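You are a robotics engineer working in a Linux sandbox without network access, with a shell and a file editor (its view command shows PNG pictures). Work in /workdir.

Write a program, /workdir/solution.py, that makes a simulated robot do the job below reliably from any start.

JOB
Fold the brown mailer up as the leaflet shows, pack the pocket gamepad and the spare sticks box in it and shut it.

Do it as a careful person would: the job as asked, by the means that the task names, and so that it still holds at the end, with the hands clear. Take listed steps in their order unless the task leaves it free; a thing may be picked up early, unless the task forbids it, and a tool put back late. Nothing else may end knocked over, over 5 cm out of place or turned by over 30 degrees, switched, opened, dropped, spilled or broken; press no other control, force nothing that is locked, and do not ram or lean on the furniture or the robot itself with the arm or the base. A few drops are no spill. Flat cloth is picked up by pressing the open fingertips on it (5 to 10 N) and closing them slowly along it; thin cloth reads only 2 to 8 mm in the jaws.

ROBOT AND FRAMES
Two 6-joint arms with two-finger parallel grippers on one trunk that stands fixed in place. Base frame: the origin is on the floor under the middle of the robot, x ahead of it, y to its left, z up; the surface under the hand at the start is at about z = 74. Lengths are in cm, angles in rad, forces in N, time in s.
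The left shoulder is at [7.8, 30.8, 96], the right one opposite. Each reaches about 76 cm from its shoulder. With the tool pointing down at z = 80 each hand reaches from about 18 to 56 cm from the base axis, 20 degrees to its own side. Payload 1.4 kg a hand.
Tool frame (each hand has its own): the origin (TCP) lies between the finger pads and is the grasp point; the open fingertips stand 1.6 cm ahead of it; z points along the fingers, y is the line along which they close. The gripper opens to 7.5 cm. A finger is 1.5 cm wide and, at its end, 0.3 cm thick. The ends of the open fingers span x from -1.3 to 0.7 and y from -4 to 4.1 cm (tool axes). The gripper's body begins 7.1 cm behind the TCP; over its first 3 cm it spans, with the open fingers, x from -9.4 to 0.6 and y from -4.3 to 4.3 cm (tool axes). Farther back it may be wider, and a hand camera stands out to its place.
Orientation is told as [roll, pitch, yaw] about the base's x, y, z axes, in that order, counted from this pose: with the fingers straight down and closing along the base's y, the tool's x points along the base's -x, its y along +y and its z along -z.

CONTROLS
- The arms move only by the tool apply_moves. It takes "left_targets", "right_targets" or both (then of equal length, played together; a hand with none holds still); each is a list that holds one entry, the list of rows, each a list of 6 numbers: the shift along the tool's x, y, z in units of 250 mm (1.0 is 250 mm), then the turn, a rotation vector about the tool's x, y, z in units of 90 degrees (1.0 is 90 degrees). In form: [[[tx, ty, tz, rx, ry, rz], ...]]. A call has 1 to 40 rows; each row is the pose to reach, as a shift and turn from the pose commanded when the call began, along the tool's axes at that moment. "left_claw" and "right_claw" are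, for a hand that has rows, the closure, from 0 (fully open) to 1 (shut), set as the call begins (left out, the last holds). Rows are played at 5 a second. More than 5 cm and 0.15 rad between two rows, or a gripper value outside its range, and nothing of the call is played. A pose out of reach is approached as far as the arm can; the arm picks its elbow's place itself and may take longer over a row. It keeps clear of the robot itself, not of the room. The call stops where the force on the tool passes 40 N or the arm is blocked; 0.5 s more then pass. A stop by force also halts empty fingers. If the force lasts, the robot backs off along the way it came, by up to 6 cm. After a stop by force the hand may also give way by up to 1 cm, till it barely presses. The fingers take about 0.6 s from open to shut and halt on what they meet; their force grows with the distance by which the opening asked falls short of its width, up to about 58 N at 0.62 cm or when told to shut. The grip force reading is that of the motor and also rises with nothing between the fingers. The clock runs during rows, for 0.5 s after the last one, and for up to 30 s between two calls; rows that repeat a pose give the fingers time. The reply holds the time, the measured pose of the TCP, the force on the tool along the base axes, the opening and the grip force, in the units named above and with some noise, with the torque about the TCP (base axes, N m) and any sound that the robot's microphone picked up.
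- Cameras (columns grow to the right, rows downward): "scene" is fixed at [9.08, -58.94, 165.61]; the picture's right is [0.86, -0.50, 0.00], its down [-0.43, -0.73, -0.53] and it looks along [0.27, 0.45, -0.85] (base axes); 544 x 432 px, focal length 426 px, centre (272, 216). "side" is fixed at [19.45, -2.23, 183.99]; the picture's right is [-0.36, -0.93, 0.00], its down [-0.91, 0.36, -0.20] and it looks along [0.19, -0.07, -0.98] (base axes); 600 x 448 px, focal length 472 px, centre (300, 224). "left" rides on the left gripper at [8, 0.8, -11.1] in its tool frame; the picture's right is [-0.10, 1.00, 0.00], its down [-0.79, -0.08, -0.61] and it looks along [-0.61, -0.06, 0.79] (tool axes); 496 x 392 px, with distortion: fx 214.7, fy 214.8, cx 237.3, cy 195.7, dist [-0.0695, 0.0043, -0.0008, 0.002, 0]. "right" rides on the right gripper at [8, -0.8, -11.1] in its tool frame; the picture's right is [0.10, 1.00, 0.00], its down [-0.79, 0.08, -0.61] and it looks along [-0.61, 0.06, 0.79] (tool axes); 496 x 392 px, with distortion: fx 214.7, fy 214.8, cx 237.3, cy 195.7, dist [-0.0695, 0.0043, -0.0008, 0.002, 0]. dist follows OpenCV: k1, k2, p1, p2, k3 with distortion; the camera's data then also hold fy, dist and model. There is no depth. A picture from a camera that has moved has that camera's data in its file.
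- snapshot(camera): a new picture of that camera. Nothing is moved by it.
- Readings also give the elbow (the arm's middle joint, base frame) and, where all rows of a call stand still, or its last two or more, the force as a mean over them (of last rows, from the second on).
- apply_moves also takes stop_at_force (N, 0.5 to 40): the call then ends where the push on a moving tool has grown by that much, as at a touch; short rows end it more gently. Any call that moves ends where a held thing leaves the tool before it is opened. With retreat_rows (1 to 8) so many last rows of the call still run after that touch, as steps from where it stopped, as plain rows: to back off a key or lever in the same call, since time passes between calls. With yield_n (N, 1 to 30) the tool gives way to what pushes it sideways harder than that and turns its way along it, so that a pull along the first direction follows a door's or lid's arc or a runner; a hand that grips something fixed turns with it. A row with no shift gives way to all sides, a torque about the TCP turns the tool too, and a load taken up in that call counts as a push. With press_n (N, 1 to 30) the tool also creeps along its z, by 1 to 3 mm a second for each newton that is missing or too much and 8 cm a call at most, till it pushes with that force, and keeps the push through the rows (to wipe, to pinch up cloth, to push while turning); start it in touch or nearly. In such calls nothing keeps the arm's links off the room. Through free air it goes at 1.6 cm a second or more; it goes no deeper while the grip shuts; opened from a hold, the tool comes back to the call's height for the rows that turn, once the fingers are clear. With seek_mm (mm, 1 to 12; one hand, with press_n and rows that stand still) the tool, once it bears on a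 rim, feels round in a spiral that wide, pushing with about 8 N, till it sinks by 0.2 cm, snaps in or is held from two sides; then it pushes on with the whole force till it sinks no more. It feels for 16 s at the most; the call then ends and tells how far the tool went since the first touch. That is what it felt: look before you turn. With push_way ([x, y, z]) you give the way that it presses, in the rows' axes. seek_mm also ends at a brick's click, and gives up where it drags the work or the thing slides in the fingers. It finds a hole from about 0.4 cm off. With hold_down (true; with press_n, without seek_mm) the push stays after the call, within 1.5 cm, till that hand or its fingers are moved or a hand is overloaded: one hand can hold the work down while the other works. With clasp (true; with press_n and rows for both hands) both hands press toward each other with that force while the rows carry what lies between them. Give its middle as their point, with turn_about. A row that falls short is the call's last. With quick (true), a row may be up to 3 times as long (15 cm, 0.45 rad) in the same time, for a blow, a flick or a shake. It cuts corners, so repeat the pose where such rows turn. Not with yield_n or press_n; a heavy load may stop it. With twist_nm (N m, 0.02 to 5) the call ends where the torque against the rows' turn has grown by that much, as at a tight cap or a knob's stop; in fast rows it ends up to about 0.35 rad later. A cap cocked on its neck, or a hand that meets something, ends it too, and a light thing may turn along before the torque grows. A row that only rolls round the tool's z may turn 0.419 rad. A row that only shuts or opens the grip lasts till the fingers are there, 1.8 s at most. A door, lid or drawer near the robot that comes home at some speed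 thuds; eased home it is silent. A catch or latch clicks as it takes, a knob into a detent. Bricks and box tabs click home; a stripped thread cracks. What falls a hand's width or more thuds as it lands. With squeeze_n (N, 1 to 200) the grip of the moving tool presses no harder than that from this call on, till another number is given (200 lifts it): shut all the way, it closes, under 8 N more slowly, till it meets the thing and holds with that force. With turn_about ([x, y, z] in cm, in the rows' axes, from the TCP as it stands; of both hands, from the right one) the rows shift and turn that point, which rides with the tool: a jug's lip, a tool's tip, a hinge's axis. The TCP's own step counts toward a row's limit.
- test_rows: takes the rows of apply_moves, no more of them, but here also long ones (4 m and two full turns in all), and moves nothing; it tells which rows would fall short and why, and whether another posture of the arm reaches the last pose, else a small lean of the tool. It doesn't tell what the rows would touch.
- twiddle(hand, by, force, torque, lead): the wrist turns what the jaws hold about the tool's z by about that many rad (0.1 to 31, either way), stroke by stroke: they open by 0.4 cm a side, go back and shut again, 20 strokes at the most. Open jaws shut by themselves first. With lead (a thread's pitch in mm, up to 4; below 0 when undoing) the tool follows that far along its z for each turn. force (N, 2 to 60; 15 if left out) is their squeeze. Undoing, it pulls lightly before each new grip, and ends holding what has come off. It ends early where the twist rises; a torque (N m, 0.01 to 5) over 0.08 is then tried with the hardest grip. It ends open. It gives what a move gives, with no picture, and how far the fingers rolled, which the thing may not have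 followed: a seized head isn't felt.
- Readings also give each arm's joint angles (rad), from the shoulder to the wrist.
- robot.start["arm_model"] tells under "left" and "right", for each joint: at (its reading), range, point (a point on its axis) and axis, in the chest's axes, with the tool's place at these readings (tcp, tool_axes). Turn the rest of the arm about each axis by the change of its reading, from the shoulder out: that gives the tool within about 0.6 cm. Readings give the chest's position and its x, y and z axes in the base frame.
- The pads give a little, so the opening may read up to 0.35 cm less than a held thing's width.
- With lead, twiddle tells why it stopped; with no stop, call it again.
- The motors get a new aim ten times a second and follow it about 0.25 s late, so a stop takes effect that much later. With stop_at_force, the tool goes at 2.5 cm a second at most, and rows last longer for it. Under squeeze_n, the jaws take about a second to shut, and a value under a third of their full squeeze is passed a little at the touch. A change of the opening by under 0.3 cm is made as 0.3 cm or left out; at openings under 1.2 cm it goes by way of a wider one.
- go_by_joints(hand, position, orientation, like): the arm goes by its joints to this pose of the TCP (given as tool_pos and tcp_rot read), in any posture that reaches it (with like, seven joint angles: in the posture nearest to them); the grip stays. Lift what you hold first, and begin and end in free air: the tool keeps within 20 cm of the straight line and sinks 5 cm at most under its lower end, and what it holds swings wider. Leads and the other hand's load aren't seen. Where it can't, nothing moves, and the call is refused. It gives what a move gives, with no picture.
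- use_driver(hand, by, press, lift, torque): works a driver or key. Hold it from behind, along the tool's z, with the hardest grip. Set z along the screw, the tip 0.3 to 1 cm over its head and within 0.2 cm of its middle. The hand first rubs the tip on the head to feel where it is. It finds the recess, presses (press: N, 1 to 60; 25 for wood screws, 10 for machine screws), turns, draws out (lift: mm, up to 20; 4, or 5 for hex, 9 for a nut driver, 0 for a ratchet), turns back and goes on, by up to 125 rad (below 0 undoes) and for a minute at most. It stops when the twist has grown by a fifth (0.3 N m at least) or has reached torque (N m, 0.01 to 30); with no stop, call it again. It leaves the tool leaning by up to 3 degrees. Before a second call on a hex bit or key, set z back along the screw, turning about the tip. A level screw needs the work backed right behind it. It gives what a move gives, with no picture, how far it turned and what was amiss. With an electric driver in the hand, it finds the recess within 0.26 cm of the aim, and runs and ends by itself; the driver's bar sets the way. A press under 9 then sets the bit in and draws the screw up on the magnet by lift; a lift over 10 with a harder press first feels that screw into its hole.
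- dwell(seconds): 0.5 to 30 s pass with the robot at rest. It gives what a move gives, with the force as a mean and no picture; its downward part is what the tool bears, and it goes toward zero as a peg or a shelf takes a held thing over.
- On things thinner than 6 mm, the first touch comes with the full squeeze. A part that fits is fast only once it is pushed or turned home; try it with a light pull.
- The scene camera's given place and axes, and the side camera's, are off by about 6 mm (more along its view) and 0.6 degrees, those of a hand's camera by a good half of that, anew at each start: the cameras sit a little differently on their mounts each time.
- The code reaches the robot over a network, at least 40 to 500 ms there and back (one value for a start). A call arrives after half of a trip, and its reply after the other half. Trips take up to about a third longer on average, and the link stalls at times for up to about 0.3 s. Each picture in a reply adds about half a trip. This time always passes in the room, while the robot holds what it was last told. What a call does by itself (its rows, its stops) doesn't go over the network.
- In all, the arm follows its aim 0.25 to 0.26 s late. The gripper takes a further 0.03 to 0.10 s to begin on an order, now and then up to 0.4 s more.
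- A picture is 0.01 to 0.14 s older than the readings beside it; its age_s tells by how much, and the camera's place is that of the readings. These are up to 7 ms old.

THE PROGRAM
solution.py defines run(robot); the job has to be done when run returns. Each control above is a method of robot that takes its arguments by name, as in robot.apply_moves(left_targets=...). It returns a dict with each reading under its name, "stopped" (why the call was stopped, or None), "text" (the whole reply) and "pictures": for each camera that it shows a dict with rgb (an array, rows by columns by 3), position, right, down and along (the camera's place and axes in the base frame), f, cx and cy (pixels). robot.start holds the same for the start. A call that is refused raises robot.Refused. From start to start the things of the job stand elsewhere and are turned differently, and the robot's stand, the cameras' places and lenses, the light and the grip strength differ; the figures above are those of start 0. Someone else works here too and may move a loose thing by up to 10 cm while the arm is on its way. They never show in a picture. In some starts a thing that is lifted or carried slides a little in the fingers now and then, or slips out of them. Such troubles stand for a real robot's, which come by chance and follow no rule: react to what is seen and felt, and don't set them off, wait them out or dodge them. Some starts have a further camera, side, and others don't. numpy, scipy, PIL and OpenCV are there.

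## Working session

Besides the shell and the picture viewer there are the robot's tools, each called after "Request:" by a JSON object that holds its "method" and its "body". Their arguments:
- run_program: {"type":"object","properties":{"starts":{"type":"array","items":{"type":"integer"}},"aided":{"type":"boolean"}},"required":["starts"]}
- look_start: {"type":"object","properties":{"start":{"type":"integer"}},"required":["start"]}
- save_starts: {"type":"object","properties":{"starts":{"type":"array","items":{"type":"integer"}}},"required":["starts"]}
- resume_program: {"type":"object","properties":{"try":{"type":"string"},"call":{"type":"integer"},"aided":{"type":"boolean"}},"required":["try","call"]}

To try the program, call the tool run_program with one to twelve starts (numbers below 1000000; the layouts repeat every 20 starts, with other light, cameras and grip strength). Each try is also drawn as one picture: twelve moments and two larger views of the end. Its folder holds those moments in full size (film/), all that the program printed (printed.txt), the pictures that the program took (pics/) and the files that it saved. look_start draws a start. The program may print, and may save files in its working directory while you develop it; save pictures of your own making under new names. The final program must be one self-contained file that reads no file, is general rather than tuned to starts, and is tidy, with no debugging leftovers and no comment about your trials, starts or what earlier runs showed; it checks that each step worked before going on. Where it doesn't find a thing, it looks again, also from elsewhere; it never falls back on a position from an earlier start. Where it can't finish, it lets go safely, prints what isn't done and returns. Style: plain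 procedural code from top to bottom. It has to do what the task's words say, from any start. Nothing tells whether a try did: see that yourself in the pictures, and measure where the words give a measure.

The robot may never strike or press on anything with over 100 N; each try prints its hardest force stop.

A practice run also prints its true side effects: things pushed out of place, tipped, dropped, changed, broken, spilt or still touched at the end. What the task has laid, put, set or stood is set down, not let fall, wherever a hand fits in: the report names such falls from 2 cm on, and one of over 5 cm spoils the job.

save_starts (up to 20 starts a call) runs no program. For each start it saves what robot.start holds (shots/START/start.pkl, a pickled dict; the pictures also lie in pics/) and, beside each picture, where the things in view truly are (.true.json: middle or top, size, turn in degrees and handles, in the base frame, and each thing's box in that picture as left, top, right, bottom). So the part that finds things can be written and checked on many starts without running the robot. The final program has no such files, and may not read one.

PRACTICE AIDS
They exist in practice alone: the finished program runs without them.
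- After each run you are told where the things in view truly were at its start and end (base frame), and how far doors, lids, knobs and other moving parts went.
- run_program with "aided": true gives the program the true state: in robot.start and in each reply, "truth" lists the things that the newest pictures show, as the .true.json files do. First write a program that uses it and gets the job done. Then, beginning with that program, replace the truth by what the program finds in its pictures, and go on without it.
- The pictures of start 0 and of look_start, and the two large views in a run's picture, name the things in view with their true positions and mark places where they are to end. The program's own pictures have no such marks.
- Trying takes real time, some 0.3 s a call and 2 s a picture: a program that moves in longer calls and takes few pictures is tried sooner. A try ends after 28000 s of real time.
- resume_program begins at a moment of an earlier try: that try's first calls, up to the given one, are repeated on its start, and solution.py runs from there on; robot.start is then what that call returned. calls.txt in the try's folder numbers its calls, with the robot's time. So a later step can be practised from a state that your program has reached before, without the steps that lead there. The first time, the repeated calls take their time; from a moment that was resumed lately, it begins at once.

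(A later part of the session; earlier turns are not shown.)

```bash
cd /workdir && cat src/cam.py src/model.py src/fit0.py src/calib.py src/dbg.py src/e22.py mk.sh m.sh pr.sh st.py
```

```text
def cam_pose(pic):
    u, _, vt = np.linalg.svd(np.array([pic["right"], pic["down"], pic["along"]]).T)
    return pose(pic["position"], u @ vt)


def project(pic, pts):
    """Pixels of points given in the camera's own frame."""
    z = np.maximum(pts[..., 2], 0.5)
    x, y = pts[..., 0] / z, pts[..., 1] / z
    if "dist" in pic:
        k1, k2, p1, p2, k3 = pic["dist"]
        r2 = np.minimum(x * x + y * y, 4.0)
        g = 1 + r2 * (k1 + r2 * (k2 + r2 * k3))
        x, y = x * g + 2 * p1 * x * y + p2 * (r2 + 2 * x * x), y * g + p1 * (r2 + 2 * y * y) + 2 * p2 * x * y
    return np.stack([pic["f"] * x + pic["cx"], pic.get("fy", pic["f"]) * y + pic["cy"]], -1)


def rays(pic, uv):
    K = np.array([[pic["f"], 0, pic["cx"]], [0, pic.get("fy", pic["f"]), pic["cy"]], [0, 0, 1]])
    xy = cv2.undistortPoints(np.asarray(uv, float).reshape(-1, 1, 2), K, np.array(pic.get("dist", np.zeros(5)), float))
    return np.c_[xy[:, 0], np.ones(len(xy))]


# The mailer's own frame: origin under the middle of its floor, x toward the lid, y to the left, z up.
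CARD = 0.3


def make_panels():
    """name: (parent, a point on the crease, the way out from the crease, outline in the flat blank)."""
    P = {"floor": (None, (0, 0), (1, 0), [(-5.66, -9.82), (5.66, -9.82), (5.66, 9.82), (-5.66, 9.82)])}
    for n, e in (("front", -1), ("back", 1)):
        P[n] = ("floor", (5.66 * e, 0), (e, 0), [(5.66 * e, -9.5), (11.95 * e, -9.5), (11.95 * e, 9.5), (5.66 * e, 9.5)])
    P["lid"] = ("back", (11.95, 0), (1, 0), [(11.95, -8.67), (22.95, -8.67), (22.95, 8.67), (11.95, 8.67)])
    half = [(22.95, 8.2), (26.5, 8.2), (27.55, 7.92), (28.32, 7.15), (28.6, 6.1)]
    P["tuck"] = ("lid", (22.95, 0), (1, 0), half + [(x, -y) for x, y in half[::-1]])
    for n, s in (("L", 1), ("R", -1)):
        for wall, e in (("front", -1), ("back", 1)):
            ear = [(6.0, 9.5), (6.0, 14.3), (6.4, 14.7), (10.1, 14.7), (11.5, 12.3), (11.7, 9.5)]
            P[wall + n] = (wall, (0, 9.5 * s), (0, s), [(x * e, y * s) for x, y in ear])
        for kind, parent, y0, y1, x0, x1 in (("outer", "floor", 9.82, 16.13, 5.8, 5.8), ("top", "outer" + n, 16.13, 16.8, 5.4, 5.35),
                                             ("inner", "top" + n, 16.8, 22.9, 5.35, 5.05)):
            P[kind + n] = (parent, (0, y0 * s), (0, s), [(-x0, y0 * s), (-x1, y1 * s), (x1, y1 * s), (x0, y0 * s)])
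        wing = [(12.25, 8.67), (12.45, 9.6), (12.9, 10.6), (14.3, 12.25), (16.9, 14.1), (20.3, 14.1), (22.2, 8.67)]
        P["wing" + n] = ("lid", (0, 8.67 * s), (0, s), [(x, y * s) for x, y in wing])
    return P


PANELS = make_panels()
CREASES = [n for n in PANELS if n != "floor"]


def frames(angles):
    """Where each panel of the flat blank goes with the creases at these angles (degrees)."""
    F = {"floor": np.eye(4)}
    for n in CREASES:
        parent, at, out, _ = PANELS[n]
        R = expm(np.array([out[1], -out[0], 0.0]) * np.radians(angles.get(n, 0.0)))
        p = np.array([at[0], at[1], CARD / 2])
        F[n] = F[parent] @ pose(p - R @ p, R)
    return F


def make_edges(gap=0.6):
    """Points along the cut edges: panel, place in the flat blank, and the way out of the card."""
    rows = []
    for k, (n, (_, _, _, outline)) in enumerate(PANELS.items()):
        pts = np.array(outline, float)
        lines = [(a, b, pts.mean(0), 1) for a, b in zip(pts[:-1], pts[1:])]
        if n == "floor":
            lines = [(np.array([1.9 * e, y * s]), np.array([4.05 * e, y * s]), np.array([3 * e, 9.17 * s]), -1)
                     for e in (1, -1) for s in (1, -1) for y in (8.93,)]
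        elif n in ("back", "lid") or n[:3] == "top":
            lines = []
        elif n == "front":
            arc = [np.array([-11.95 + 1.1 * np.cos(a), 1.1 * np.sin(a)]) for a in np.radians([-75, -37, 0, 37, 75])]
            lines = [(np.array([-11.95, 1.3 * s]), np.array([-11.95, 9.4 * s]), pts.mean(0), 1) for s in (1, -1)]
            lines += [(a, b, np.array([-11.95, 0]), -1) for a, b in zip(arc[:-1], arc[1:])]
        elif n[:5] == "outer":
            lines = [lines[0], lines[2]]
        elif n[:5] == "inner":
            y = pts[1, 1]
            lines = [lines[0], lines[2]] + [(np.array([a, y]), np.array([b, y]), pts.mean(0), 1) for a, b in ((-5, -4.2), (-1.7, 1.7), (4.2, 5))]
        for a, b, middle, sign in lines:
            count = max(1, int(round(np.linalg.norm(b - a) / gap)))
            out = np.array([b[1] - a[1], a[0] - b[0]]) / np.linalg.norm(b - a)
            out *= sign * np.sign(out @ (a - middle))
            rows += [[k, *(a + (b - a) * (i + 0.5) / count), *out] for i in range(count)]
    return np.array(rows)


EDGES = make_edges()


def sample(img, uv):
    uv = uv.astype(np.float32) - np.float32(0.5)
    return cv2.remap(img, uv[..., 0], uv[..., 1], cv2.INTER_LINEAR, borderMode=cv2.BORDER_REPLICATE)


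def flat_fit(pic, CB, reaches=(25, 18, 12, 8, 5, 3, 2, 2)):
    im = cv2.GaussianBlur(pic["rgb"].astype(np.float32), (0, 0), 0.7)
    red = im[..., 0]
    warm = np.clip((np.log((red + 8) / (im[..., 2] + 8)) - 0.15) / 0.25, 0, 1) * np.clip((red - 45) / 30, 0, 1)
    blue = np.clip((np.log((im[..., 2] + 8) / (red + 8)) - 0.1) / 0.2, 0, 1)
    H, W = red.shape
    P = np.c_[EDGES[:, 1:3], np.full(len(EDGES), CARD)]
    N = np.c_[EDGES[:, 3:5], np.zeros(len(EDGES))]
    Tg = np.cross(N, [0, 0, 1])
    for reach in reaches:
        Q = carry(CB, P)
        uv = project(pic, Q)
        t = project(pic, carry(CB, P + 0.1 * Tg)) - uv
        n = np.c_[t[:, 1], -t[:, 0]] / (np.linalg.norm(t, axis=1)[:, None] + 1e-9)
        n *= np.sign(np.sum(n * (project(pic, carry(CB, P + 0.1 * N)) - uv), 1))[:, None]
        d = np.arange(-reach - 4, reach + 4.01, 0.5)
        line = uv[:, None] + d[None, :, None] * n[:, None]
        r, w, b = sample(red, line), sample(warm, line), sample(blue, line)
        g = (r[:, 7:-9] - r[:, 9:-7]) / (r[:, 4:-12] + 20) * w[:, 3:-13]
        if reach > 4:
            g = g * np.maximum(b[:, 16:], b[:, 12:-4])
        d = d[8:-8]
        k = np.argmax(g * np.exp(-0.5 * (d / reach) ** 2), 1)
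        i = np.arange(len(k))
        k1 = np.clip(k, 1, len(d) - 2)
        den = g[i, k1 - 1] - 2 * g[i, k1] + g[i, k1 + 1]
        off = d[k1] + 0.25 * np.clip((g[i, k1 - 1] - g[i, k1 + 1]) / np.minimum(den, -1e-6), -2, 2)
        ok = (g[i, k] > 0.06) & (uv[:, 0] > 3) & (uv[:, 0] < W - 3) & (uv[:, 1] > 3) & (uv[:, 1] < H - 3) & (Q[:, 2] > 3)
        J = np.stack([np.sum((project(pic, Q + 1e-3 * dq) - uv) * n, 1) / 1e-3 for dq in
                      [np.eye(3)[j] for j in range(3)] + [np.cross(np.eye(3)[j], Q) for j in range(3)]], 1)
        x = np.zeros(6)
        for _ in range(6):
            e = off - J @ x
            wt = ok / (1 + (e / max(0.5, reach / 4)) ** 2)
            A = J.T @ (wt[:, None] * J) + np.diag([1, 1, 1, 100, 100, 100]) * reach ** 2 / 4
            x = np.linalg.solve(A, J.T @ (wt * off))
        CB = pose(x[:3], expm(x[3:])) @ CB
    e = off - J @ x
    return CB, ok & (np.abs(e) < 1), e, uv


def tip_pixel(gray, guess):
    x0, y0 = int(guess[0]) - 16, int(guess[1]) - 16
    g = cv2.resize(gray[y0:y0 + 36, x0:x0 + 32].astype(np.float32), None, fx=6, fy=6, interpolation=cv2.INTER_CUBIC)
    dark, bright = np.percentile(g, 3), np.median(g[:24])
    _, labels, stats, _ = cv2.connectedComponentsWithStats((g < (dark + bright) / 2).astype(np.uint8))
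    ys, xs = np.nonzero(labels == 1 + np.argmax(stats[1:, 4]))
    return np.array([x0 + (xs[ys <= ys.min() + 6].mean() + 0.5) / 6, y0 + ys.min() / 6])


def camera_mount(hand, views):
    """The camera's pose on the tool, from where the open fingertips show in its pictures."""
    M = np.mean([inv(fk(hand, v["q"])[0]) @ cam_pose(v["pic"]) for v in views], 0)
    M[:3, :3] = square(M[:3, :3])
    gray = np.max([v["pic"]["rgb"].max(-1) for v in views], 0)
    A, b = np.zeros((3, 3)), np.zeros(3)
    for tip in ([0.58, 3.93, 1.6], [0.58, -3.93, 1.6]):
        d = M[:3, :3] @ rays(views[0]["pic"], tip_pixel(gray, project(views[0]["pic"], carry(inv(M), tip))))[0]
        across = np.eye(3) - np.outer(d, d) / (d @ d)
        A, b = A + across, b + across @ tip
    return pose(np.linalg.solve(A, b), M[:3, :3])


def calibrate(views, box):
    """Fit both arms' errors and the blank's place to what the hand cameras saw of the flat blank."""
    mounts = {h: camera_mount(h, views[h]) for h in HANDS}
    n = len(ERROR_MEAN)

    def misfit(z):
        out = []
        for k, h in enumerate(HANDS):
            p = ERROR_MEAN + ERROR_SPREAD * z[k * n:k * n + n]
            M = mounts[h] @ pose(p[27:30], expm(np.radians(p[24:27])))
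            for v in views[h]:
                D = inv(true_pose(h, v["q"], v["lean"], p)) @ flat_pose(*(box + z[-3:])) @ inv(v["seen"]) @ inv(M)
                out.append(np.r_[(carry(D, TIP) - TIP) / 0.06, np.degrees(rotvec(D[:3, :3])) / 0.13])
        return np.concatenate(out)

    z = np.zeros(2 * n + 3)
    prior = np.diag(np.r_[np.ones(2 * n), [0.01] * 3])
    for _ in range(3):
        e = misfit(z)
        J = np.stack([(misfit(z + 0.01 * d) - e) / 0.01 for d in np.eye(len(z))], 1)
        z = z - np.linalg.solve(J.T @ J + prior, J.T @ e + prior @ z)
    S["mount"] = {}
    for k, h in enumerate(HANDS):
        p = S["errors"][h] = ERROR_MEAN + ERROR_SPREAD * z[k * n:k * n + n]
        S["mount"][h] = mounts[h] @ pose(p[27:30], expm(np.radians(p[24:27])))
        start_from_here(h)
    S["box"] = box + z[-3:]
    return misfit(z).reshape(-1, 6)


import pickle, base64, zlib
np.set_printoptions(precision=2, suppress=True, linewidth=200)
LOG = []
SHORT = {"front wall": "front", "back wall": "back", "lid": "lid", "tuck flap": "tuck"}
for _n, _k in (("left", "L"), ("right", "R")):
    SHORT.update({_n + " " + a: b + _k for a, b in {"front ear": "front", "back ear": "back", "outer wall": "outer", "wall top": "top", "inner wall": "inner", "lid wing": "wing"}.items()})


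def truth_of(r):
    ang, box = {}, None
    for t in r.get("truth") or []:
        if t["name"] == "brown mailer":
            box = np.r_[t["centre"], t["yaw"] + 90, t["tilt"]]
        elif t["name"][13:] in SHORT and "now" in t:
            ang[SHORT[t["name"][13:]]] = t["now"]
    return box, ang


def tell(tag="", hands=HANDS):
    r = S["reply"]
    box, ang = truth_of(r)
    print("%s t=%.0f" % (tag, r["time_s"]), fm(box[[0, 1, 3, 4]]) if box is not None else "", " ".join("%s=%.0f" % kv for kv in sorted(ang.items()) if abs(kv[1]) > 1.9),
          "|", *["%s%s off%s F%s%s" % (h[0], fm(tip_at(h)), fm(off_goal(h)), fm(r[h + "_contact_force"], 0), " w%.2f g%.0f" % (r[h + "_opening"], r[h + "_grip_force"]) if r[h + "_opening"] > 0.1 else "") for h in hands], *[l for l in r["text"].split("\n") if "sound" in l or "click" in l or "heard" in l])


def state():
    return {k: v for k, v in S.items() if k not in ("robot", "reply")}


def snap(cam, tag=""):
    r = S["robot"].snapshot(camera=cam)
    LOG.append(dict(tag=tag, cam=cam, pic=r["pictures"][cam], truth=r.get("truth"), last={k: v for k, v in S["reply"].items() if k not in ("pictures", "truth")}, S=state()))
    pickle.dump(LOG[-1], open("snap%03d.pkl" % (len(LOG) - 1), "wb"))
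    return r


def mark(name):
    r = S["reply"] = S["robot"].dwell(seconds=0.5)
    pickle.dump(dict(state(), opening={h: opening(h) for h in HANDS}, _t=r["time_s"], _n=S["robot"]._n - 1), open("state_%s.pkl" % name, "wb"))
    print("MARK", name, "call", S["robot"]._n - 1, "t", r["time_s"])


def restore(robot):
    S.update(pickle.loads(zlib.decompress(base64.b64decode(SAVED))))
    S.update(robot=robot, reply=robot.start)
    S.setdefault("trim", {h: np.zeros(3) for h in HANDS})
    if "time_s" not in robot.start:
        S["reply"] = robot.dwell(seconds=0.5)
    if np.shape(S["box"]) == (4, 4):
        B = S["box"]
        S["box"] = np.array([B[0, 3], B[1, 3], np.degrees(np.arctan2(B[1, 0], B[0, 0]))])
        for h in HANDS:
            keep = {k: S[k][h] for k in ("told", "aim", "way")}
            start_from_here(h)
            for k in keep:
                S[k][h] = keep[k]


def ang(name):
    return truth_of(S["reply"])[1].get(name, 75.0)


def fm(v, n=1):
    return "(" + ",".join("%.*f" % (n, x) for x in v) + ")"


def say(tag, h):
    T = inv(flat_pose(*S["box"])) @ where(h); w = opening(h)
    tell(tag + (" f+" + fm(carry(T, TIP + [0, w / 2, 0]), 2) + " f-" + fm(carry(T, TIP - [0, w / 2, 0]), 2) if w > 0.5 else ""), [h])


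def true_box():
    b = truth_of(S["reply"])[0]
    S["box"] = np.array([b[0], b[1], b[3]])


import sys
_send = send


def send(rows, claws, **options):
    a = truth_of(S["reply"])[0]
    done = _send(rows, claws, **options)
    b = truth_of(S["reply"])[0]
    if a is not None and b is not None and (np.linalg.norm((b - a)[:2]) > 0.35 or abs(b[3] - a[3]) > 1.5):
        f, who = sys._getframe(2), []
        while f.f_code.co_name != "run" and len(who) < 3:
            who.append("%s:%d" % (f.f_code.co_name, f.f_lineno)); f = f.f_back
        print("   MOVED", fm((b - a)[[0, 1, 3]]), "<".join(who))
    return done


THINGS = {"pocket gamepad": (46.7, 22.2, -157), "spare sticks box": (45.4, -32, -119)}


def look(tag):
    r = snap("scene"); S["reply"] = S["robot"].dwell(seconds=0.5); tell(tag); true_box()
    for t in r["truth"]:
        if t["name"] in THINGS:
            THINGS[t["name"]] = (*t["centre"][:2], t["yaw"])
            print("   ", t["name"], fm(carry(inv(flat_pose(*S["box"])), t["centre"])), t["yaw"] - S["box"][2], t["tilt"])


def run(robot):
    restore(robot)
    grip_lid("left"); true_box()
    lean_lid("left"); true_box()
    globals()["MOCK_W"] = 4.5
    print(pick("right", THINGS["spare sticks box"], 4.5)); true_box()
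    put_in("right", 0.9, 4.0, -12, 4.5); true_box()
    push_forward("right", 4.0)
    let_go("left", 10)
    look("sticks"); mark("sticks")
    globals()["MOCK_W"] = 5.0
    print(pick("left", THINGS["pocket gamepad"], 5.0)); true_box()
    put_in("left", 2.0, 1.8, -17, 5.0, 0.9)
    travel({"left": beside("left", S["goal"]["left"])})
    look("packed"); mark("packed")
    hold_ridge("right"); true_box()
    fold_wing("left")
    travel({"left": beside("left", spot((0, 0, 0), -90, (0, 50)))})
    leave_ridge("right"); true_box()
    hold_ridge("left"); true_box()
    fold_wing("right"); true_box()
    mark("wings")
    fold_tuck("right"); true_box()
    mark("tuck")
    shut_lid("right")
    travel({h: beside(h, S["goal"][h]) for h in HANDS})
    look("end")
    S["reply"] = robot.dwell(seconds=5); tell("later")
#!/bin/bash
cd /workdir; cat src/arm.py src/cam.py src/model.py src/fit0.py src/calib.py src/dbg.py src/saved.py src/job.py "$@" > solution.py; python3 -m py_compile solution.py; date
#!/bin/bash
cd /workdir; python3 mock.py 2>&1 | awk '/NEAR/{split($3,a,":"); k=a[1]" "$4" "$5" "$(NF-1)" "$NF; v=($4=="arms")?$5:$6; if(!(k in s)||v<m[k]){s[k]=$0;m[k]=v}; next} {print} END{for(k in s)print s[k] | "sort -k2n"}'
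#!/bin/bash
# compact print of a run: pr.sh RUN [start]
cat runs/$(printf %03d $1)_start${2:-12}/printed.txt | sed -E 's/ (back|front|outer)[LR]=(89|90)//g; s/ (top|inner)[LR]=(8[5-9]|9[0-5])//g; s/ (back|front)=(89|90|91)//g' | cut -c1-200
import sys,glob,pickle,zlib,base64
run=sys.argv[1].split('_')
d=glob.glob(f'/workdir/runs/{int(run[0]):03d}_*'+('start'+run[1] if len(run)>1 else ''))[0]
b=open(d+f'/state_{sys.argv[2]}.pkl','rb').read()
s=pickle.loads(b); print(d,'call',s['_n'],'t',s['_t'])
open('/workdir/src/saved.py','w').write('\n\nSAVED = "%s"\n'%base64.b64encode(zlib.compress(b)).decode())
```

```bash
cd /workdir && ./pr.sh 54 | tail -70; ls runs/054_start12 runs/054_start12/film | head -40; ls start0/pics
```

```text
   MOVED (-1.2,0.9,-3.0) put_in:938
out f+(-4.30,-8.50,7.43) f-(0.74,-8.68,8.33) t=472 (32.5,0.5,4.0,20.0) backR=91 frontR=91 lid=3 wingL=7 | r(-1.8,-8.6,7.9) off(-0.6,-4.7,-1.1) F(3,-5,-2) w5.12 g0
   MOVED (2.6,0.3,2.0) push_forward:944
move cut short: stopped in row 5 (right hand): the force on the tool passed its limit at 44 N (the readings are from after the stop); the commanded pose is now the measured one
   MOVED (2.2,-0.1,3.0) push_forward:945
1.5 t=476 (37.3,0.7,9.0,7.0) lid=-6 wingL=2 | r(-1.6,-12.7,6.8) off(0.0,0.0,0.0) F(-1,-0,-1)
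   MOVED (2.0,0.3,0.0) push_forward:947
pushed t=482 (39.3,1.0,9.0,0.0) lid=-11 | r(-0.3,-4.8,1.3) off(-0.5,-0.8,0.2) F(-8,-8,7)
   MOVED (-0.6,-0.2,2.0) push_forward:948
   MOVED (0.4,0.2,-3.0) let_go:645
sticks t=490 (39.1,1.0,8.0,0.0) lid=-5 | l(12.3,16.4,17.0) off(-0.3,-0.2,-0.2) F(-1,-1,-1) w7.49 g0 r(-0.4,-22.0,12.0) off(1.1,1.0,-2.0) F(2,0,1)
    pocket gamepad (10.5,19.9,0.8) -165.0 0
    spare sticks box (-9.7,-15.9,1.0) -85.0 0
MARK sticks call 26 t 491.3
around f+(9.21,23.71,0.36) f-(11.13,16.47,0.27) t=500 (39.1,1.0,8.0,0.0) | l(10.2,20.1,0.3) off(-0.3,0.1,-0.1) F(-5,0,1) w7.49 g0
taken f+(9.55,22.67,0.14) f-(10.83,17.86,0.07) t=503 (39.1,1.0,8.0,0.0) | l(10.2,20.3,0.1) off(-0.3,0.3,-0.3) F(-2,-0,2) w4.98 g10
lifted f+(10.16,22.57,11.62) f-(11.45,17.77,11.55) t=506 (39.1,1.0,8.0,0.0) | l(10.8,20.2,11.6) off(0.3,0.3,-0.4) F(0,0,-3) w4.98 g9
True
above f+(2.40,1.81,10.36) f-(-2.40,1.82,9.03) t=511 (39.1,1.0,8.0,0.0) lid=-5 | l(0.0,1.8,9.7) off(-0.5,-0.1,-0.3) F(-4,6,-2) w4.98 g10
in f+(4.13,1.91,4.90) f-(-0.67,1.91,3.58) t=513 (39.1,1.0,8.0,0.0) lid=-5 | l(1.7,1.9,4.2) off(-0.3,0.1,0.1) F(1,0,1) w4.98 g10
   MOVED (0.6,0.0,0.0) put_in:936
down f+(4.87,1.97,1.66) f-(0.05,1.98,0.42) t=515 (39.7,1.0,8.0,0.0) lid=-5 | l(2.5,2.0,1.0) off(-0.5,0.1,-0.4) F(1,-1,3) w4.98 g10
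opened f+(5.67,1.79,2.19) f-(0.29,1.79,0.70) t=516 (40.0,0.9,8.0,0.0) lid=-6 | l(3.0,1.8,1.4) off(0.1,-0.0,-0.0) F(-1,1,-3) w5.58 g0
out f+(4.50,1.50,9.81) f-(-0.88,1.51,8.31) t=518 (40.1,0.9,8.0,0.0) lid=-6 | l(1.8,1.5,9.1) off(0.4,-0.2,0.1) F(1,-1,-2) w5.58 g0
packed t=522 (40.1,0.9,8.0,0.0) | l(-1.3,22.2,14.4) off(0.6,-0.1,0.4) F(0,-2,1) w5.58 g0 r(-8.9,-21.5,11.9) off(0.8,0.9,-2.1) F(2,1,0)
    pocket gamepad (2.4,2.4,1.1) 90.0 0
    spare sticks box (-10.7,-15.7,1.0) -85.0 0
MARK packed call 40 t 523.2
ridge t=529 (40.1,0.9,8.0,0.0) lid=-5 | r(-2.4,-7.6,6.8) off(0.2,1.5,-0.2) F(-2,-1,19)
wing held t=534 (40.1,0.9,8.0,0.0) | l(6.7,11.8,12.9) off(-0.2,0.2,-0.1) F(1,2,2) w0.20 g59
73 t=538 (40.1,0.9,8.0,0.0) lid=-9 wingL=72 | l(3.7,9.6,13.4) off(-0.4,-0.1,0.0) F(-5,3,1) w0.20 g59
wing t=544 (40.1,0.9,8.0,0.0) lid=-9 wingL=133 | l(4.4,6.5,13.4) off(-0.7,0.0,0.1) F(-2,-1,-0) w0.23 g59
back t=547 (40.1,0.9,8.0,0.0) lid=-9 wingL=85 | l(3.6,9.0,13.5) off(-0.4,0.1,0.1) F(1,-3,1) w0.20 g59
free f+(-0.35,10.61,17.73) f-(-0.56,8.10,17.76) t=550 (40.1,0.9,8.0,0.0) lid=-5 wingL=75 | l(-0.5,9.4,17.7) off(0.1,-0.1,0.1) F(0,0,-2) w2.51 g0
ridge t=563 (40.1,0.9,8.0,0.0) lid=-5 wingL=75 | l(-3.0,8.8,7.0) off(-0.2,-0.3,-0.0) F(1,1,20)
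wing held t=568 (40.3,0.9,9.0,0.0) lid=-8 wingL=75 | r(7.0,-11.2,13.5) off(0.1,0.4,0.5) F(-1,-2,2) w0.20 g55
73 t=572 (40.3,0.9,9.0,0.0) lid=-10 wingL=75 wingR=71 | r(4.8,-9.5,13.9) off(0.7,0.1,0.4) F(2,1,-2) w0.20 g57
   MOVED (-0.9,-0.5,-5.0) fold_wing:968
wing t=578 (39.4,0.4,4.0,0.0) lid=-14 wingL=75 wingR=135 | r(4.3,-7.8,13.6) off(-0.6,-1.6,0.4) F(-2,-4,-2) w0.23 g56
back t=581 (39.6,0.5,4.0,0.0) lid=-10 wingL=75 wingR=81 | r(3.8,-10.0,13.8) off(-0.1,-1.1,0.4) F(0,2,5) w0.20 g56
free f+(-0.32,-8.82,17.93) f-(-0.08,-11.31,17.65) t=584 (39.6,0.5,4.0,0.0) lid=-4 wingL=75 wingR=75 | r(-0.2,-10.1,17.8) off(0.2,0.2,0.1) F(2,2,-0) w2.51 g0
MARK wings call 65 t 585.2
tuck held t=594 (39.7,0.5,5.0,0.0) back=88 lid=-9 tuck=15 wingL=75 wingR=75 | r(7.5,-1.8,20.0) off(-0.1,-0.3,0.5) F(-2,-1,3) w0.23 g59
58 t=596 (39.7,0.5,5.0,0.0) back=85 lid=-18 tuck=55 wingL=75 wingR=75 | r(8.7,-1.6,19.1) off(-0.6,-0.1,0.9) F(3,-1,5) w0.23 g59
   MOVED (-0.4,0.4,-3.0) fold_tuck:982
tuck t=599 (39.3,0.9,2.0,0.0) back=85 lid=-45 tuck=121 wingL=74 wingR=75 | r(10.9,-1.7,14.7) off(-0.0,-0.2,-0.5) F(-1,-5,4) w0.20 g59
back t=601 (39.3,0.9,2.0,0.0) back=88 lid=-27 tuck=68 wingL=74 wingR=75 | r(8.5,-2.1,18.3) off(-0.4,-0.6,0.1) F(-6,-1,-0) w0.20 g59
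free f+(3.77,-4.47,22.47) f-(6.39,-4.71,24.78) t=604 (39.3,0.9,2.0,0.0) lid=-21 tuck=61 wingL=74 wingR=75 | r(5.1,-4.6,23.6) off(0.1,-0.4,1.1) F(3,2,0) w3.50 g0
MARK tuck call 74 t 605.0
over f+(8.47,-1.49,21.59) f-(12.87,-1.63,23.49) t=608 (39.3,0.9,2.0,0.0) lid=-21 tuck=61 wingL=74 wingR=75 | r(8.5,-1.5,21.6) off(0.8,0.5,-0.1) F(-7,-7,-4) w4.79 g0
-24 f+(7.68,-1.83,19.89) f-(12.16,-1.99,21.58) t=610 (39.3,0.9,2.0,0.0) lid=-21 tuck=61 wingL=74 wingR=75 | r(7.7,-1.8,19.9) off(-0.0,0.2,0.2) F(-6,-6,-2) w4.79 g0
-8 f+(3.75,-1.73,18.73) f-(8.43,-1.80,19.75) t=612 (39.3,0.9,2.0,0.0) lid=-9 tuck=78 wingL=74 wingR=75 | r(3.7,-1.7,18.7) off(0.2,0.3,-0.3) F(2,1,0) w4.79 g0
10 f+(-0.31,-1.75,16.16) f-(4.51,-1.73,16.33) t=613 (39.3,0.9,2.0,0.0) lid=11 tuck=98 wingL=74 wingR=75 | r(-0.3,-1.7,16.2) off(0.1,0.3,-0.5) F(-2,-3,1) w4.82 g0
MARK 10 call 81 t 617.4
25 f+(-2.29,-1.36,13.38) f-(2.52,-1.32,13.09) t=619 (39.3,0.9,2.0,0.0) lid=21 tuck=114 wingL=74 wingR=74 | r(-2.3,-1.4,13.4) off(-0.1,0.6,-0.5) F(5,2,6) w4.82 g1
37 f+(-2.11,-1.23,12.56) f-(2.71,-1.22,12.49) t=620 (39.3,1.0,1.0,0.0) lid=21 tuck=123 wingL=74 wingR=74 | r(-2.1,-1.2,12.6) off(1.0,0.8,0.4) F(2,-0,6) w4.82 g1
48 f+(-1.64,-0.97,10.87) f-(3.10,-1.04,11.56) t=622 (39.2,1.0,1.0,0.0) lid=21 tuck=132 wingL=74 wingR=74 | r(-1.6,-1.0,10.9) off(2.2,1.1,0.4) F(4,1,4) w4.79 g2
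59 f+(-1.64,-0.67,9.74) f-(2.93,-0.81,11.24) t=623 (38.9,1.1,1.0,0.0) lid=21 tuck=129 wingL=74 wingR=74 | r(-1.6,-0.7,9.7) off(2.8,1.4,1.0) F(4,1,5) w4.82 g3
   MOVED (-0.3,0.2,-1.0) shut_lid:1003
68 f+(-1.60,-0.49,8.99) f-(2.87,-0.69,10.78) t=624 (38.6,1.3,0.0,0.0) lid=20 tuck=125 wingL=74 wingR=73 | r(-1.6,-0.5,9.0) off(3.0,1.6,1.5) F(3,-1,6) w4.82 g3
   MOVED (-1.7,0.1,0.0) shut_lid:1008
opened f+(-5.20,-0.28,7.93) f-(2.04,-0.43,9.58) t=625 (36.9,1.4,0.0,0.0) lid=14 tuck=86 wingL=74 wingR=73 | r(2.0,-0.4,9.6) off(1.9,1.6,0.9) F(0,-1,6) w7.42 g1
shut f+(-4.48,-0.60,9.92) f-(2.94,-0.53,9.61) t=627 (36.9,1.4,0.0,0.0) tuck=88 wingL=74 wingR=73 | r(2.9,-0.5,9.6) off(3.7,1.6,3.0) F(-3,-4,14) w7.42 g0
held f+(-4.43,-0.53,9.84) f-(2.99,-0.46,9.56) t=632 (36.9,1.4,0.0,0.0) tuck=87 wingL=74 wingR=73 | r(3.0,-0.5,9.6) off(3.8,1.7,3.0) F(-1,-4,23) w7.42 g0
   MOVED (-0.6,-0.1,-1.0) lift_off:629<shut_lid:1012
free f+(-4.93,-0.58,12.54) f-(2.46,-0.56,11.88) t=634 (36.3,1.3,-1.0,0.0) tuck=74 wingL=74 wingR=73 | r(2.4,-0.6,11.9) off(0.2,0.2,0.3) F(7,6,-0) w7.42 g0
end t=637 (36.3,1.3,-1.0,0.0) wingL=74 wingR=73 | l(-1.7,21.9,13.8) off(-0.5,-0.2,-0.2) F(-2,0,-1) r(-1.3,-21.7,12.0) off(0.5,1.2,-2.0) F(3,1,-1) w7.42 g0
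    pocket gamepad (2.4,2.1,1.1) 91.0 0
    spare sticks box (-4.3,-17.5,1.0) -76.0 0
later t=643 (36.3,1.3,-1.0,0.0) wingL=74 wingR=73 | l(0.2,21.4,13.8) off(-0.5,-0.2,-0.2) F(-3,0,-0) r(2.8,-22.2,11.9) off(0.4,1.1,-2.1) F(2,1,0) w7.42 g0
runs/054_start12:
calls.txt
film
film.png
pics
printed.txt
snap000.pkl
snap001.pkl
snap002.pkl
solution.py
state_10.pkl
state_packed.pkl
state_sticks.pkl
state_tuck.pkl
state_wings.pkl

runs/054_start12/film:
00_327s.png
01_344s.png
02_385s.png
03_407s.png
04_431s.png
05_482s.png
06_489s.png
07_520s.png
08_548s.png
09_578s.png
10_636s.png
11_643s.png
000_left.json
000_left.png
000_right.json
000_right.png
000_scene.json
000_scene.png
000_side.json
000_side.png
```

```bash
cd /workdir && cat mock.py; cat src/e17.py src/e21.py src/e11.py src/e4.py
```

```text
import sys; sys.path.insert(0,'/workdir'); import plan
import os,pickle,numpy as np,io,contextlib,inspect
import solution as P
from solution import *
os.makedirs('/tmp/mk',exist_ok=True); os.chdir('/tmp/mk')
ideal={h:[] for h in HANDS}
_jf=P.joints_for
def jf(h,T,q0=None):
    q,m=_jf(h,T,q0)
    if sys._getframe(1).f_code.co_name in('move','jump'): ideal[h].append(true_pose(h,q)), ideal[h].append(q)
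    return q,m
P.joints_for=jf
_tf=lambda h,q:true_pose(h,q)
class Mock:
    class Refused(Exception): pass
    def __init__(s):
        s.r0=pickle.load(open('/workdir/shots/12/start.pkl','rb')); s._n=1; s.t=0
        if hasattr(P,'SAVED'): S.update(pickle.loads(zlib.decompress(base64.b64decode(SAVED))))
        s.q={h:S['told'][h].copy() for h in HANDS}; s.open={h:7.5 if S.get('opening') is None else S['opening'][h] for h in HANDS}; s.trace=[]; s.real=[]
        s.now={h:_jf(h,tool(S['goal'][h]),S['aim'][h])[0] for h in HANDS}
        s.start=s.reply()
    def box(s): return S['box']
    def extra(s):
        st=[f for f in inspect.stack(0) if f.filename.endswith('solution.py') and f.function not in ('send','move','<listcomp>')]
        return dict(box=np.array(s.box()),angles=dict(S.get('angles',{})),who='<'.join('%s:%d'%(f.function,f.lineno) for f in st[:2]),pushing={h:np.linalg.norm(S['goal'][h][6:9])>0 or s.was[h] for h in HANDS})
    def reply(s):
        s.was={h:np.linalg.norm(S['goal'][h][6:9])>0 for h in HANDS}
        r=dict(s.r0); r.update(time_s=s.t,text='',truth=[dict(name='brown mailer',centre=[*s.box()[:2],74],yaw=s.box()[2]-90,tilt=0)]); s._n+=1; s.t+=0.3
        for h in HANDS: r[h+'_joint angles']=np.insert(s.now[h],2,0); r[h+'_opening']=s.open[h]
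        return r
    def flush(s,ex):
        n=max(len(v) for v in ideal.values())//2
        for i in range(n):
            for h in HANDS:
                if 2*i<len(ideal[h]): s.now[h]=ideal[h][2*i+1]
            s.real.append((s._n,dict(s.now),dict(s.open),ex))
        for h in HANDS: ideal[h].clear()
    def apply_moves(s,**a):
        rows={}; ex=s.extra()
        for h in HANDS:
            if h+'_claw' in a: s.open[h]=7.5*(1-a[h+"_claw"]) if a.get("squeeze_n",200)>100 or a[h+"_claw"]<1 else getattr(P,"MOCK_W",7.0)
            if h+'_targets' in a:
                T0=fk(h,s.q[h])[0]; rows[h]=[]; q=s.q[h]
                for r in a[h+'_targets'][0]:
                    q,m=ik(h,T0@pose(np.array(r[:3])*25,expm(np.array(r[3:])*np.pi/2)),q); rows[h].append(q)
        for i in range(len(next(iter(rows.values())))):
            for h in rows: s.q[h]=rows[h][i]
            s.t+=0.2; s.trace.append((s._n,dict(s.q),dict(s.open),ex))
        s.t+=0.5; s.flush(ex)
        return s.reply()
    def go_by_joints(s,hand,position,orientation,like):
        ex=s.extra(); s.q[hand]=np.array(like)[JOINTS]; s.t+=1.5; s.trace.append((s._n,dict(s.q),dict(s.open),ex)); s.flush(ex); return s.reply()
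    def dwell(s,seconds): s.t+=seconds; return s.reply()
    def snapshot(s,camera): return s.reply()
m=Mock()
buf=io.StringIO()
try:
    with contextlib.redirect_stdout(buf): P.run(m)
except Exception:
    print(buf.getvalue()[-300:]); raise
print('mock ok: time %.0f calls %d'%(m.t,m._n))
import geo,lib0
lib0.S.update(S); cards={}; bad={}
def note(key,d,*w):
    if d<bad.get(key,(9,))[0]: bad[key]=(round(float(d),1),*map(str,w))
for n,q,op,ex in m.trace:
    n=(n,ex['who']); C={h:geo.cloud(h,q[h],op[h]) for h in HANDS}
    for h in HANDS:
        d,k=geo.trunk_gap(C[h])
        if d<1.4: note((n,h+' trunk'),d,k)
    d,a,b=geo.arm_gap(C['left'],C['right'])
    if d<2: note((n,'cmd arms'),d,a,b)
for n,q,op,ex in m.real:
    n=(n,ex['who']); T={h:true_pose(h,q[h]) for h in HANDS}; C={h:geo.cloud(h,q[h],op[h],T[h]) for h in HANDS}
    key=(tuple(ex['box']),tuple(sorted(ex['angles'].items())))
    if key not in cards: lib0.S['box']=ex['box']; cards[key]=plan.card(ex['angles'])
    for h in HANDS:
        A=C[h]; z=carry(inv(T[h]),A[0])[:,2]; k=z<-1.2
        if ex['angles']:
            if ex['pushing'][h]: k=z<-4
            d,a,b=geo.arm_gap((A[0][k],A[1][k]),cards[key])
            if d<0.7: note((n,h+' card'),d,a,b)
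        k=z<-3; i=np.argmin(A[0][k,2])
        if A[0][k,2][i]<75.3: note((n,h+' table'),A[0][k,2][i]-74,A[1][k][i])
    d,a,b=geo.arm_gap(C['left'],C['right'])
    if d<2: note((n,'arms'),d,a,b)
for k,v in sorted(bad.items()): print('  NEAR',*k[0],k[1],*v)


def look(tag):
    snap("scene"); S["reply"] = S["robot"].dwell(seconds=0.5); tell(tag); true_box()


def run(robot):
    restore(robot)
    S["angles"] = dict(back=41, front=14)
    crease_front("right")
    look("front"); mark("front")
    crease_back("right")
    look("back"); mark("back")
    grip_lid("left"); true_box()
    fold_ear("right", 1); true_box()
    fold_ear("right", -1)
    let_go("left", 10)
    look("earsR"); mark("earsR")
    grip_lid("right"); true_box()
    fold_ear("left", 1); true_box()
    fold_ear("left", -1)
    right_front("left")
    look("earsL"); mark("earsL")
    roll_side("left"); true_box()
    press_ridge("left")
    let_go("right", 10)
    look("sideL"); mark("sideL")
    grip_lid("left"); true_box()
    roll_side("right"); true_box()
    press_ridge("right")
    let_go("left", 10)
    travel({h: beside(h) for h in HANDS})
    look("sideR"); mark("sideR")


THINGS = {"pocket gamepad": (46.7, 22.2, -157), "spare sticks box": (45.4, -32, -119)}


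def look(tag):
    r = snap("scene"); S["reply"] = S["robot"].dwell(seconds=0.5); tell(tag); true_box()
    for t in r["truth"]:
        if t["name"] in THINGS:
            THINGS[t["name"]] = (*t["centre"][:2], t["yaw"])
            print("   ", t["name"], fm(carry(inv(flat_pose(*S["box"])), t["centre"])), t["yaw"] - S["box"][2], t["tilt"])


def run(robot):
    restore(robot)
    for h in HANDS:
        if h == "right":
            grip_lid("left"); true_box()
        raise_side(h)
        latch_side(h); true_box()
        if not S["clicks"]:
            gather_side(h)
            latch_side(h); true_box()
        press_ridge(h)
        let_go(other(h), 10); true_box()
        if h == "left":
            mark("sideL")
    travel({h: beside(h) for h in HANDS})
    look("sides"); mark("sides")
    if ang("outerL") < 70 or ang("outerR") < 70:
        return
    print(pick("left", THINGS["pocket gamepad"], 5.0)); true_box()
    put_in("left", 0.4, 2.2, 0, 5.0)
    push_back("left", 2.2)
    look("gamepad"); mark("gamepad")
    print(pick("right", THINGS["spare sticks box"], 4.5, -1.2)); true_box()
    put_in("right", -2.2, 5.5, 13, 4.5)
    travel({"right": beside("right", S["goal"]["right"])})
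    look("packed"); mark("packed")
    grip_lid("left"); true_box()
    fold_tuck("right")
    fold_wing("right")
    let_go("left", 10)
    look("wingR"); mark("wingR")
    hold_ridge("right"); true_box()
    fold_wing("left")
    look("wingL"); mark("wingL")
    shut_lid("left")
    lift_off(["right"])
    travel({h: beside(h, S["goal"][h]) for h in HANDS})
    look("end")


def look(tag):
    snap("scene"); S["reply"] = S["robot"].dwell(seconds=0.5); tell(tag)


def run(robot):
    restore(robot)
    move({"right": [spot((6, 16, 12), 80, side=-1)]}, {"right": 1})
    raise_lid("right")
    move({"right": [spot((6, 20, 16), 70, side=-1), spot((0, 18, 8), -60, side=-1)]})
    look("up")
    mark("up")
    if ang("back") < 35:
        return
    true_box()
    slide(np.array([36.5, -1, 0]))
    look("slid"); true_box()
    move({"left": [spot((0, 20, 10), -60)]})
    mark("slid")
    print(crack_wall("right", -1, 5, 42))
    move({"right": [spot((-2, 18, 14), -60, side=-1), spot((2, 20, 17), 70, side=-1)]}, {"right": 1})
    look("front"); true_box()
    mark("front")
    crease_back("right")
    look("end")
    mark("back")


def run(robot):
    begin(robot)
    b = truth_of(robot.start)[0]
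    box = np.array([b[0], b[1], b[3]])
    B = flat_pose(*box)
    views = {h: [] for h in HANDS}
    for h in HANDS:
        jump(h, tool((25, 40 * SIDE[h], 92)))
    for h in HANDS:
        s = SIDE[h]
        for p, yaw, pitch, roll in [((2, 6, 12), 0, 0, 0), ((0, 6, 8), -80, -25, 0), ((3, 12, 7), -30, 15, -25), ((-3, 0, 8), -50, 5, 25), ((10, 3, 7), -20, -30, -20), ((-4, 12, 6), 20, 0, -30)]:
            T = B @ tool((p[0], p[1] * s, p[2]), yaw * s, pitch, roll * s)
            jump(h, T)
            send({h: [S["told"][h]]}, {})
            pic = snap(h, "cal")["pictures"][h]
            seen, ok, e, _ = flat_fit(pic, inv(cam_pose(pic)) @ B, (35, 30, 25, 18, 12, 8, 5, 3, 2, 2, 2))
            views[h].append(dict(q=joints(h), lean=leaning(h), pic=pic, seen=seen, lag=joints(h) - S["told"][h]))
            print(ok.sum(), np.degrees(views[h][-1]["lag"]))
        jump(h, tool((28, 25 * s, 88)))
    print(calibrate(views, box))
    print(S["errors"], S["box"], S["mount"])
    mark("cal")
    B = S["box"]
    # tracking test and touch heights
    for h in HANDS:
        s = SIDE[h]
        move({h: [B @ tool((0, 5 * s, 5))]}, {h: 1})
        tell("free")
        for p in [(2, 5, 5), (2, 7, 5), (2, 7, 3), (0, 7, 3), (0, 6.5, 3), (0, 6.5, 1.5)]:
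            move({h: [B @ tool((p[0], p[1] * s, p[2]))]})
            print(p, off_goal(h), np.degrees(joints(h) - S["aim"][h]))
        for z in (0.9, 0.6, 0.3, 0, -0.3, -0.8, -1.5):
            move({h: [B @ tool((0, 6.5 * s, z))]}, rest=1)
            print(z, carry(inv(B) @ where(h), TIP), S["reply"][h + "_contact_force"])
        snap(h, "touch")
        move({h: [B @ tool((0, 6.5 * s, 3)), B @ tool((0, 20 * s, 10))]})
    mark("touched")
```

```bash
cd /workdir && cat geo.py plan.py; cat t/p2.py | head -60
```

```text
import numpy as np
from scipy.spatial import ConvexHull, cKDTree
import lib0 as L
from lib0 import pose,carry,inv,fk,S,rot
def surf(V,d=0.5):
    V=np.array(V,float); out=[]
    for t in ConvexHull(V).simplices:
        a,b,c=V[t]; n=int(max(np.linalg.norm(a-b),np.linalg.norm(a-c),np.linalg.norm(b-c))/d)+1
        i,j=np.meshgrid(np.arange(n+1),np.arange(n+1)); k=i+j<=n
        out.append(a+np.outer(i[k]/n,b-a)+np.outer(j[k]/n,c-a))
    P=np.vstack(out); _,u=np.unique(np.round(P/(d*0.8)).astype(int),axis=0,return_index=True)
    return np.vstack([P[u],V])
def box(x,y,z): return [(a,b,c) for a in x for b in y for c in z]
def cyl(ax,c,r,lo,hi):
    t=np.arange(12)*np.pi/6; o=[]
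    for e in (lo,hi):
        P=np.zeros((12,3)); P[:,(ax+1)%3]=r*np.cos(t); P[:,(ax+2)%3]=r*np.sin(t); P[:,ax]=e; o.append(P+c)
    return np.vstack(o)
FING=[[(.55,0,1.6),(-.5,0,1.6),(.55,.2,1.6),(-.5,.2,1.6),(.6,0,-1),(.6,.7,-1),(-2.5,0,-1),(-2.5,.3,-1)],
      [(.6,0,-1),(.6,.7,-1),(-2.5,0,-1),(-2.5,.3,-1),(.6,0,-5.2),(.6,2.5,-5.2),(-5.6,0,-5.2),(-5.6,2.2,-5.2)],
      box((-9,.6),(0,2.5),(-5.2,-6.3))]
BODY={'plate':box((-8.6,-.3),(-4.2,4.2),(-6.8,-8.8)),'motor':cyl(2,(-4.4,0,0),2.9,-8.8,-19.3),
      'stick':box((-2,8.5),(-.5,.5),(-11.8,-12.8))}
def camera(h): return carry(pose((8.9,.8*L.SIDE[h],-12.2),rot('y',-37.6)),box((-1.25,1.25),(-1.25,1.25),(-1.25,1.25)))
L5={'j6':cyl(0,(0,0,-7.4),3,3.5,8.6),'j5':cyl(1,(0,0,0),3.1,-3.6,3.6),'neck':box((-1,4.5),(-3,3),(0,-4.5))}
FORE={'fore':box((0,22),(-3.2,3.2),(-2.3,2.3))}
_c={}
def pieces(h,q,opening=0.0,T=None):
    N,p,a=fk(h,q)
    G=np.eye(4) if T is None else T@inv(N)
    out={}
    for k,V in enumerate(FING):
        for s in (1,-1): out['f%d%+d'%(k,s)]=(N@pose((0,s*opening/2,0),np.diag([1,s,1])),V)
    for k,V in BODY.items(): out[k]=(N,V)
    out['cam'+h[0]]=(N,camera(h))
    x=a[4]*L.SIDE[h]; y=a[3]; F=pose(p[3],np.c_[x,y,np.cross(x,y)])
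    for k,V in L5.items(): out[k]=(F,V)
    x=p[2]-p[3]; x/=np.linalg.norm(x); x=L.expm(a[3]*0.2)@x
    out['fore']=(pose(p[3],np.c_[x,y,np.cross(x,y)]),FORE['fore'])
    return {k:(G@F,V) for k,(F,V) in out.items()}
def cloud(h,q,opening=0.0,T=None):
    P=[];N=[]
    for k,(F,V) in pieces(h,q,opening,T).items():
        if k not in _c: _c[k]=surf(V,0.3 if k[:2]=='f0' else 0.6)
        P.append(carry(F,_c[k])); N+=[k]*len(_c[k])
    return np.vstack(P),np.array(N)
def arm_gap(A,B):
    d,i=cKDTree(B[0]).query(A[0],distance_upper_bound=8); k=np.argmin(d)
    return (d[k],A[1][k],B[1][i[k]]) if np.isfinite(d[k]) else (8,'','')
TR=[16.0,78.5,85.3]
def trunk_gap(A,TR=TR):
    P=A[0]; d=np.hypot(np.maximum(P[:,0]-TR[0],0),np.maximum(np.maximum(TR[1]-P[:,2],P[:,2]-TR[2]),0)); k=np.argmin(d)
    return d[k],A[1][k]
import pickle, numpy as np, cv2, itertools
import lib0 as L, geo
from lib0 import *
np.set_printoptions(precision=1,suppress=True,linewidth=200)
class R: start=pickle.load(open('/workdir/shots/12/start.pkl','rb'))
begin(R); S['box']=np.array([35.,0,0])
for h in HANDS: S['errors'][h]=S['errors'][h]*0
_pp={}
def panel_pts(n,d=0.35):
    if n not in _pp:
        o=np.array(PANELS[n][3],np.float32); lo,hi=o.min(0),o.max(0)
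        g=np.array([(x,y) for x in np.linspace(lo[0],hi[0],int((hi[0]-lo[0])/d)+2) for y in np.linspace(lo[1],hi[1],int((hi[1]-lo[1])/d)+2)])
        g=g[[cv2.pointPolygonTest(o,(float(x),float(y)),True)>-0.02 for x,y in g]]
        _pp[n]=np.c_[g,np.full(len(g),0.15)]
    return _pp[n]
def card(angles):
    F=frames(angles); B=flat_pose(*S['box']); P=[];N=[]
    for n in PANELS:
        p=carry(B@F[n],panel_pts(n)); P.append(p); N+=[n]*len(p)
    return np.vstack(P),np.array(N)
def arm(h,w,op=0.0,cmd=False):
    q,m=ik(h,tool(w))
    if cmd:
        T,p,a=fk(h,q); q=q+np.cross(a,carry(T,TIP+[0,w[10],0])-p)@w[6:9]/100/STIFFNESS
    lim=S['arm'][h]['range']; margin=np.degrees(np.minimum(q-lim[:,0],lim[:,1]-q)); 
    return q,m,margin,geo.cloud(h,q,op)
def gaps(h,w,angles=None,op=0.0,other=None,skip=2.0,C=None):
    q,m,margin,A=arm(h,w,op)
    out={'reach':(-m if m>0.1 else margin.min()/5,'J%d'%margin.argmin())}
    out['trunk']=geo.trunk_gap(A)
    T=tool(w); depth=1.6-carry(inv(T),A[0])[:,2]
    far=depth>skip
    k=np.argmin(np.where(depth>4,A[0][:,2],99)); out['table']=(A[0][k,2]-74.3,A[1][k])
    if angles is not None or C is not None:
        C=card(angles) if C is None else C
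        d,a,b=geo.arm_gap((A[0][far],A[1][far]),C); out['card']=(d-0.15,a+'/'+b)
    if other is not None:
        d,a,b=geo.arm_gap(A,other); out['arms']=(d-1,a+'/'+b)
    return out,A,q
def show(out): return ' '.join('%s %.1f %s'%(k,v[0],v[1]) for k,v in out.items() if v[0]<3)
def report(ws,angles=None,ops={},tag='',skip=2.0):
    C=card(angles) if angles is not None else None; A=None; txt=[]
    for h,w in ws.items():
        o,A,q=gaps(h,w,None,ops.get(h,0),A,skip,C); txt.append(h[0]+': '+show(o))
    print(tag,' | '.join(txt))
def draw(ws,angles,ops={},views=((-90,0),(0,0),(-90,89),(-135,30)),sc=9,centre=None):
    P=[card(angles)[0]]; names=card(angles)[1]; ids=np.array([list(PANELS).index(n) for n in names])
    col=[np.c_[60+ids*37%60,130+ids*53%70,190+ids*29%50]]
    for h,w in ws.items():
        A=arm(h,w,ops.get(h,0))[3]; P.append(A[0]); k=np.array([sum(map(ord,n))*31%70 for n in A[1]])
        col.append(np.c_[k+(170 if h=='left' else 40),k+70,k+(40 if h=='left' else 170)])
    P=np.vstack(P)-(np.r_[S['box'][:2],84] if centre is None else centre); col=np.vstack(col); ims=[]
    for az,el in views:
        a,e=np.radians([az,el]); r=np.array([np.cos(a),np.sin(a),0]); f=np.array([-np.sin(a)*np.cos(e),np.cos(a)*np.cos(e),-np.sin(e)]); u=np.cross(r,f)
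        im=np.full((340,460,3),255,np.uint8)
        for i in np.argsort(-P@f): cv2.circle(im,(int(230+sc*P[i]@r),int(200-sc*P[i]@u)),2,tuple(int(c) for c in col[i]),-1)
        ims.append(im)
    return np.hstack(ims)
def save(ims): cv2.imwrite('/workdir/t/a.png',np.vstack(ims))

def worst(cases,skip=2.0,cardw=0.0):
    """cases: list of (box, {hand: waypoint fn}, angles, ops) -> least clearance and its name"""
    best=(9,'')
    for ws,C,ops in cases:
        A={}
        for h,w in ws.items():
            o,cl,q=gaps(h,w,None,ops.get(h,0),None,skip,C)
            q,m,mg,A[h]=arm(h,w,ops.get(h,0),True)
            o['cmdtrunk']=geo.trunk_gap(A[h]); o['cmdreach']=(mg.min()/5,'J%d'%mg.argmin())
            for k,v in o.items():
                d=v[0]+(cardw if k=='card' else -1.0 if 'trunk' in k else 0)
                if d<best[0]: best=(d,h[0]+' '+k+' '+str(v[1]))
        if len(A)==2:
            d,a,b=geo.arm_gap(A['left'],A['right'])
            if d-1<best[0]: best=(d-1,'arms '+a+'/'+b)
    return best
def search(make,x0,steps,iters=4,**kw):
    x=np.array(x0,float); f=worst(make(x),**kw); steps=np.array(steps,float)
    for it in range(iters):
        imp=True
        while imp:
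            imp=False
            for i in range(len(x)):
                if steps[i]==0: continue
                for sg in (1,-1):
                    y=x.copy(); y[i]+=sg*steps[i]; g=worst(make(y),**kw)
                    if g[0]>f[0]+0.03: x,f,imp=y,g,True; break
        steps/=2
    return x,f
import sys; sys.path.insert(0,'/workdir')
from plan import *
S['box']=np.array([36.5,0,0])
base=dict(front=90,back=90,**{k+s:90 for k in('front','back','outer','top','inner') for s in 'LR'})
for yb in (0,6,-6):
  S['box'][2]=yb
  for b in (0,24,33):
    for x,lean,w in ((0.3,-5,4.5),(-2.1,17,5),(-2.1,12,5),(2.4,-17,5)):
        out=[]
        for z in (7.5,4,1.2):
            wp=spot((x+(z-1.2)*np.tan(np.radians(lean))*(z<9),1.8,z),-90,(lean,0))
            q,m,mg,A=arm('left',wp,w); C=card(dict(base,lid=-b)); k=np.isin(C[1],['lid','tuck','wingL','wingR'])
            d,a,bb=geo.arm_gap(A,(C[0][k],C[1][k])); out.append('%.1f %s/%s'%(d,a,bb))
        P=carry(inv(flat_pose(*S['box'])),A[0][A[1]=='j6'])
        print(yb,b,x,lean,out,P.min(0),P.max(0))
save([draw({'left':spot((-2.1,1.8,1.2),-90,(17,0))},dict(base,lid=-24),{'left':5})])
```

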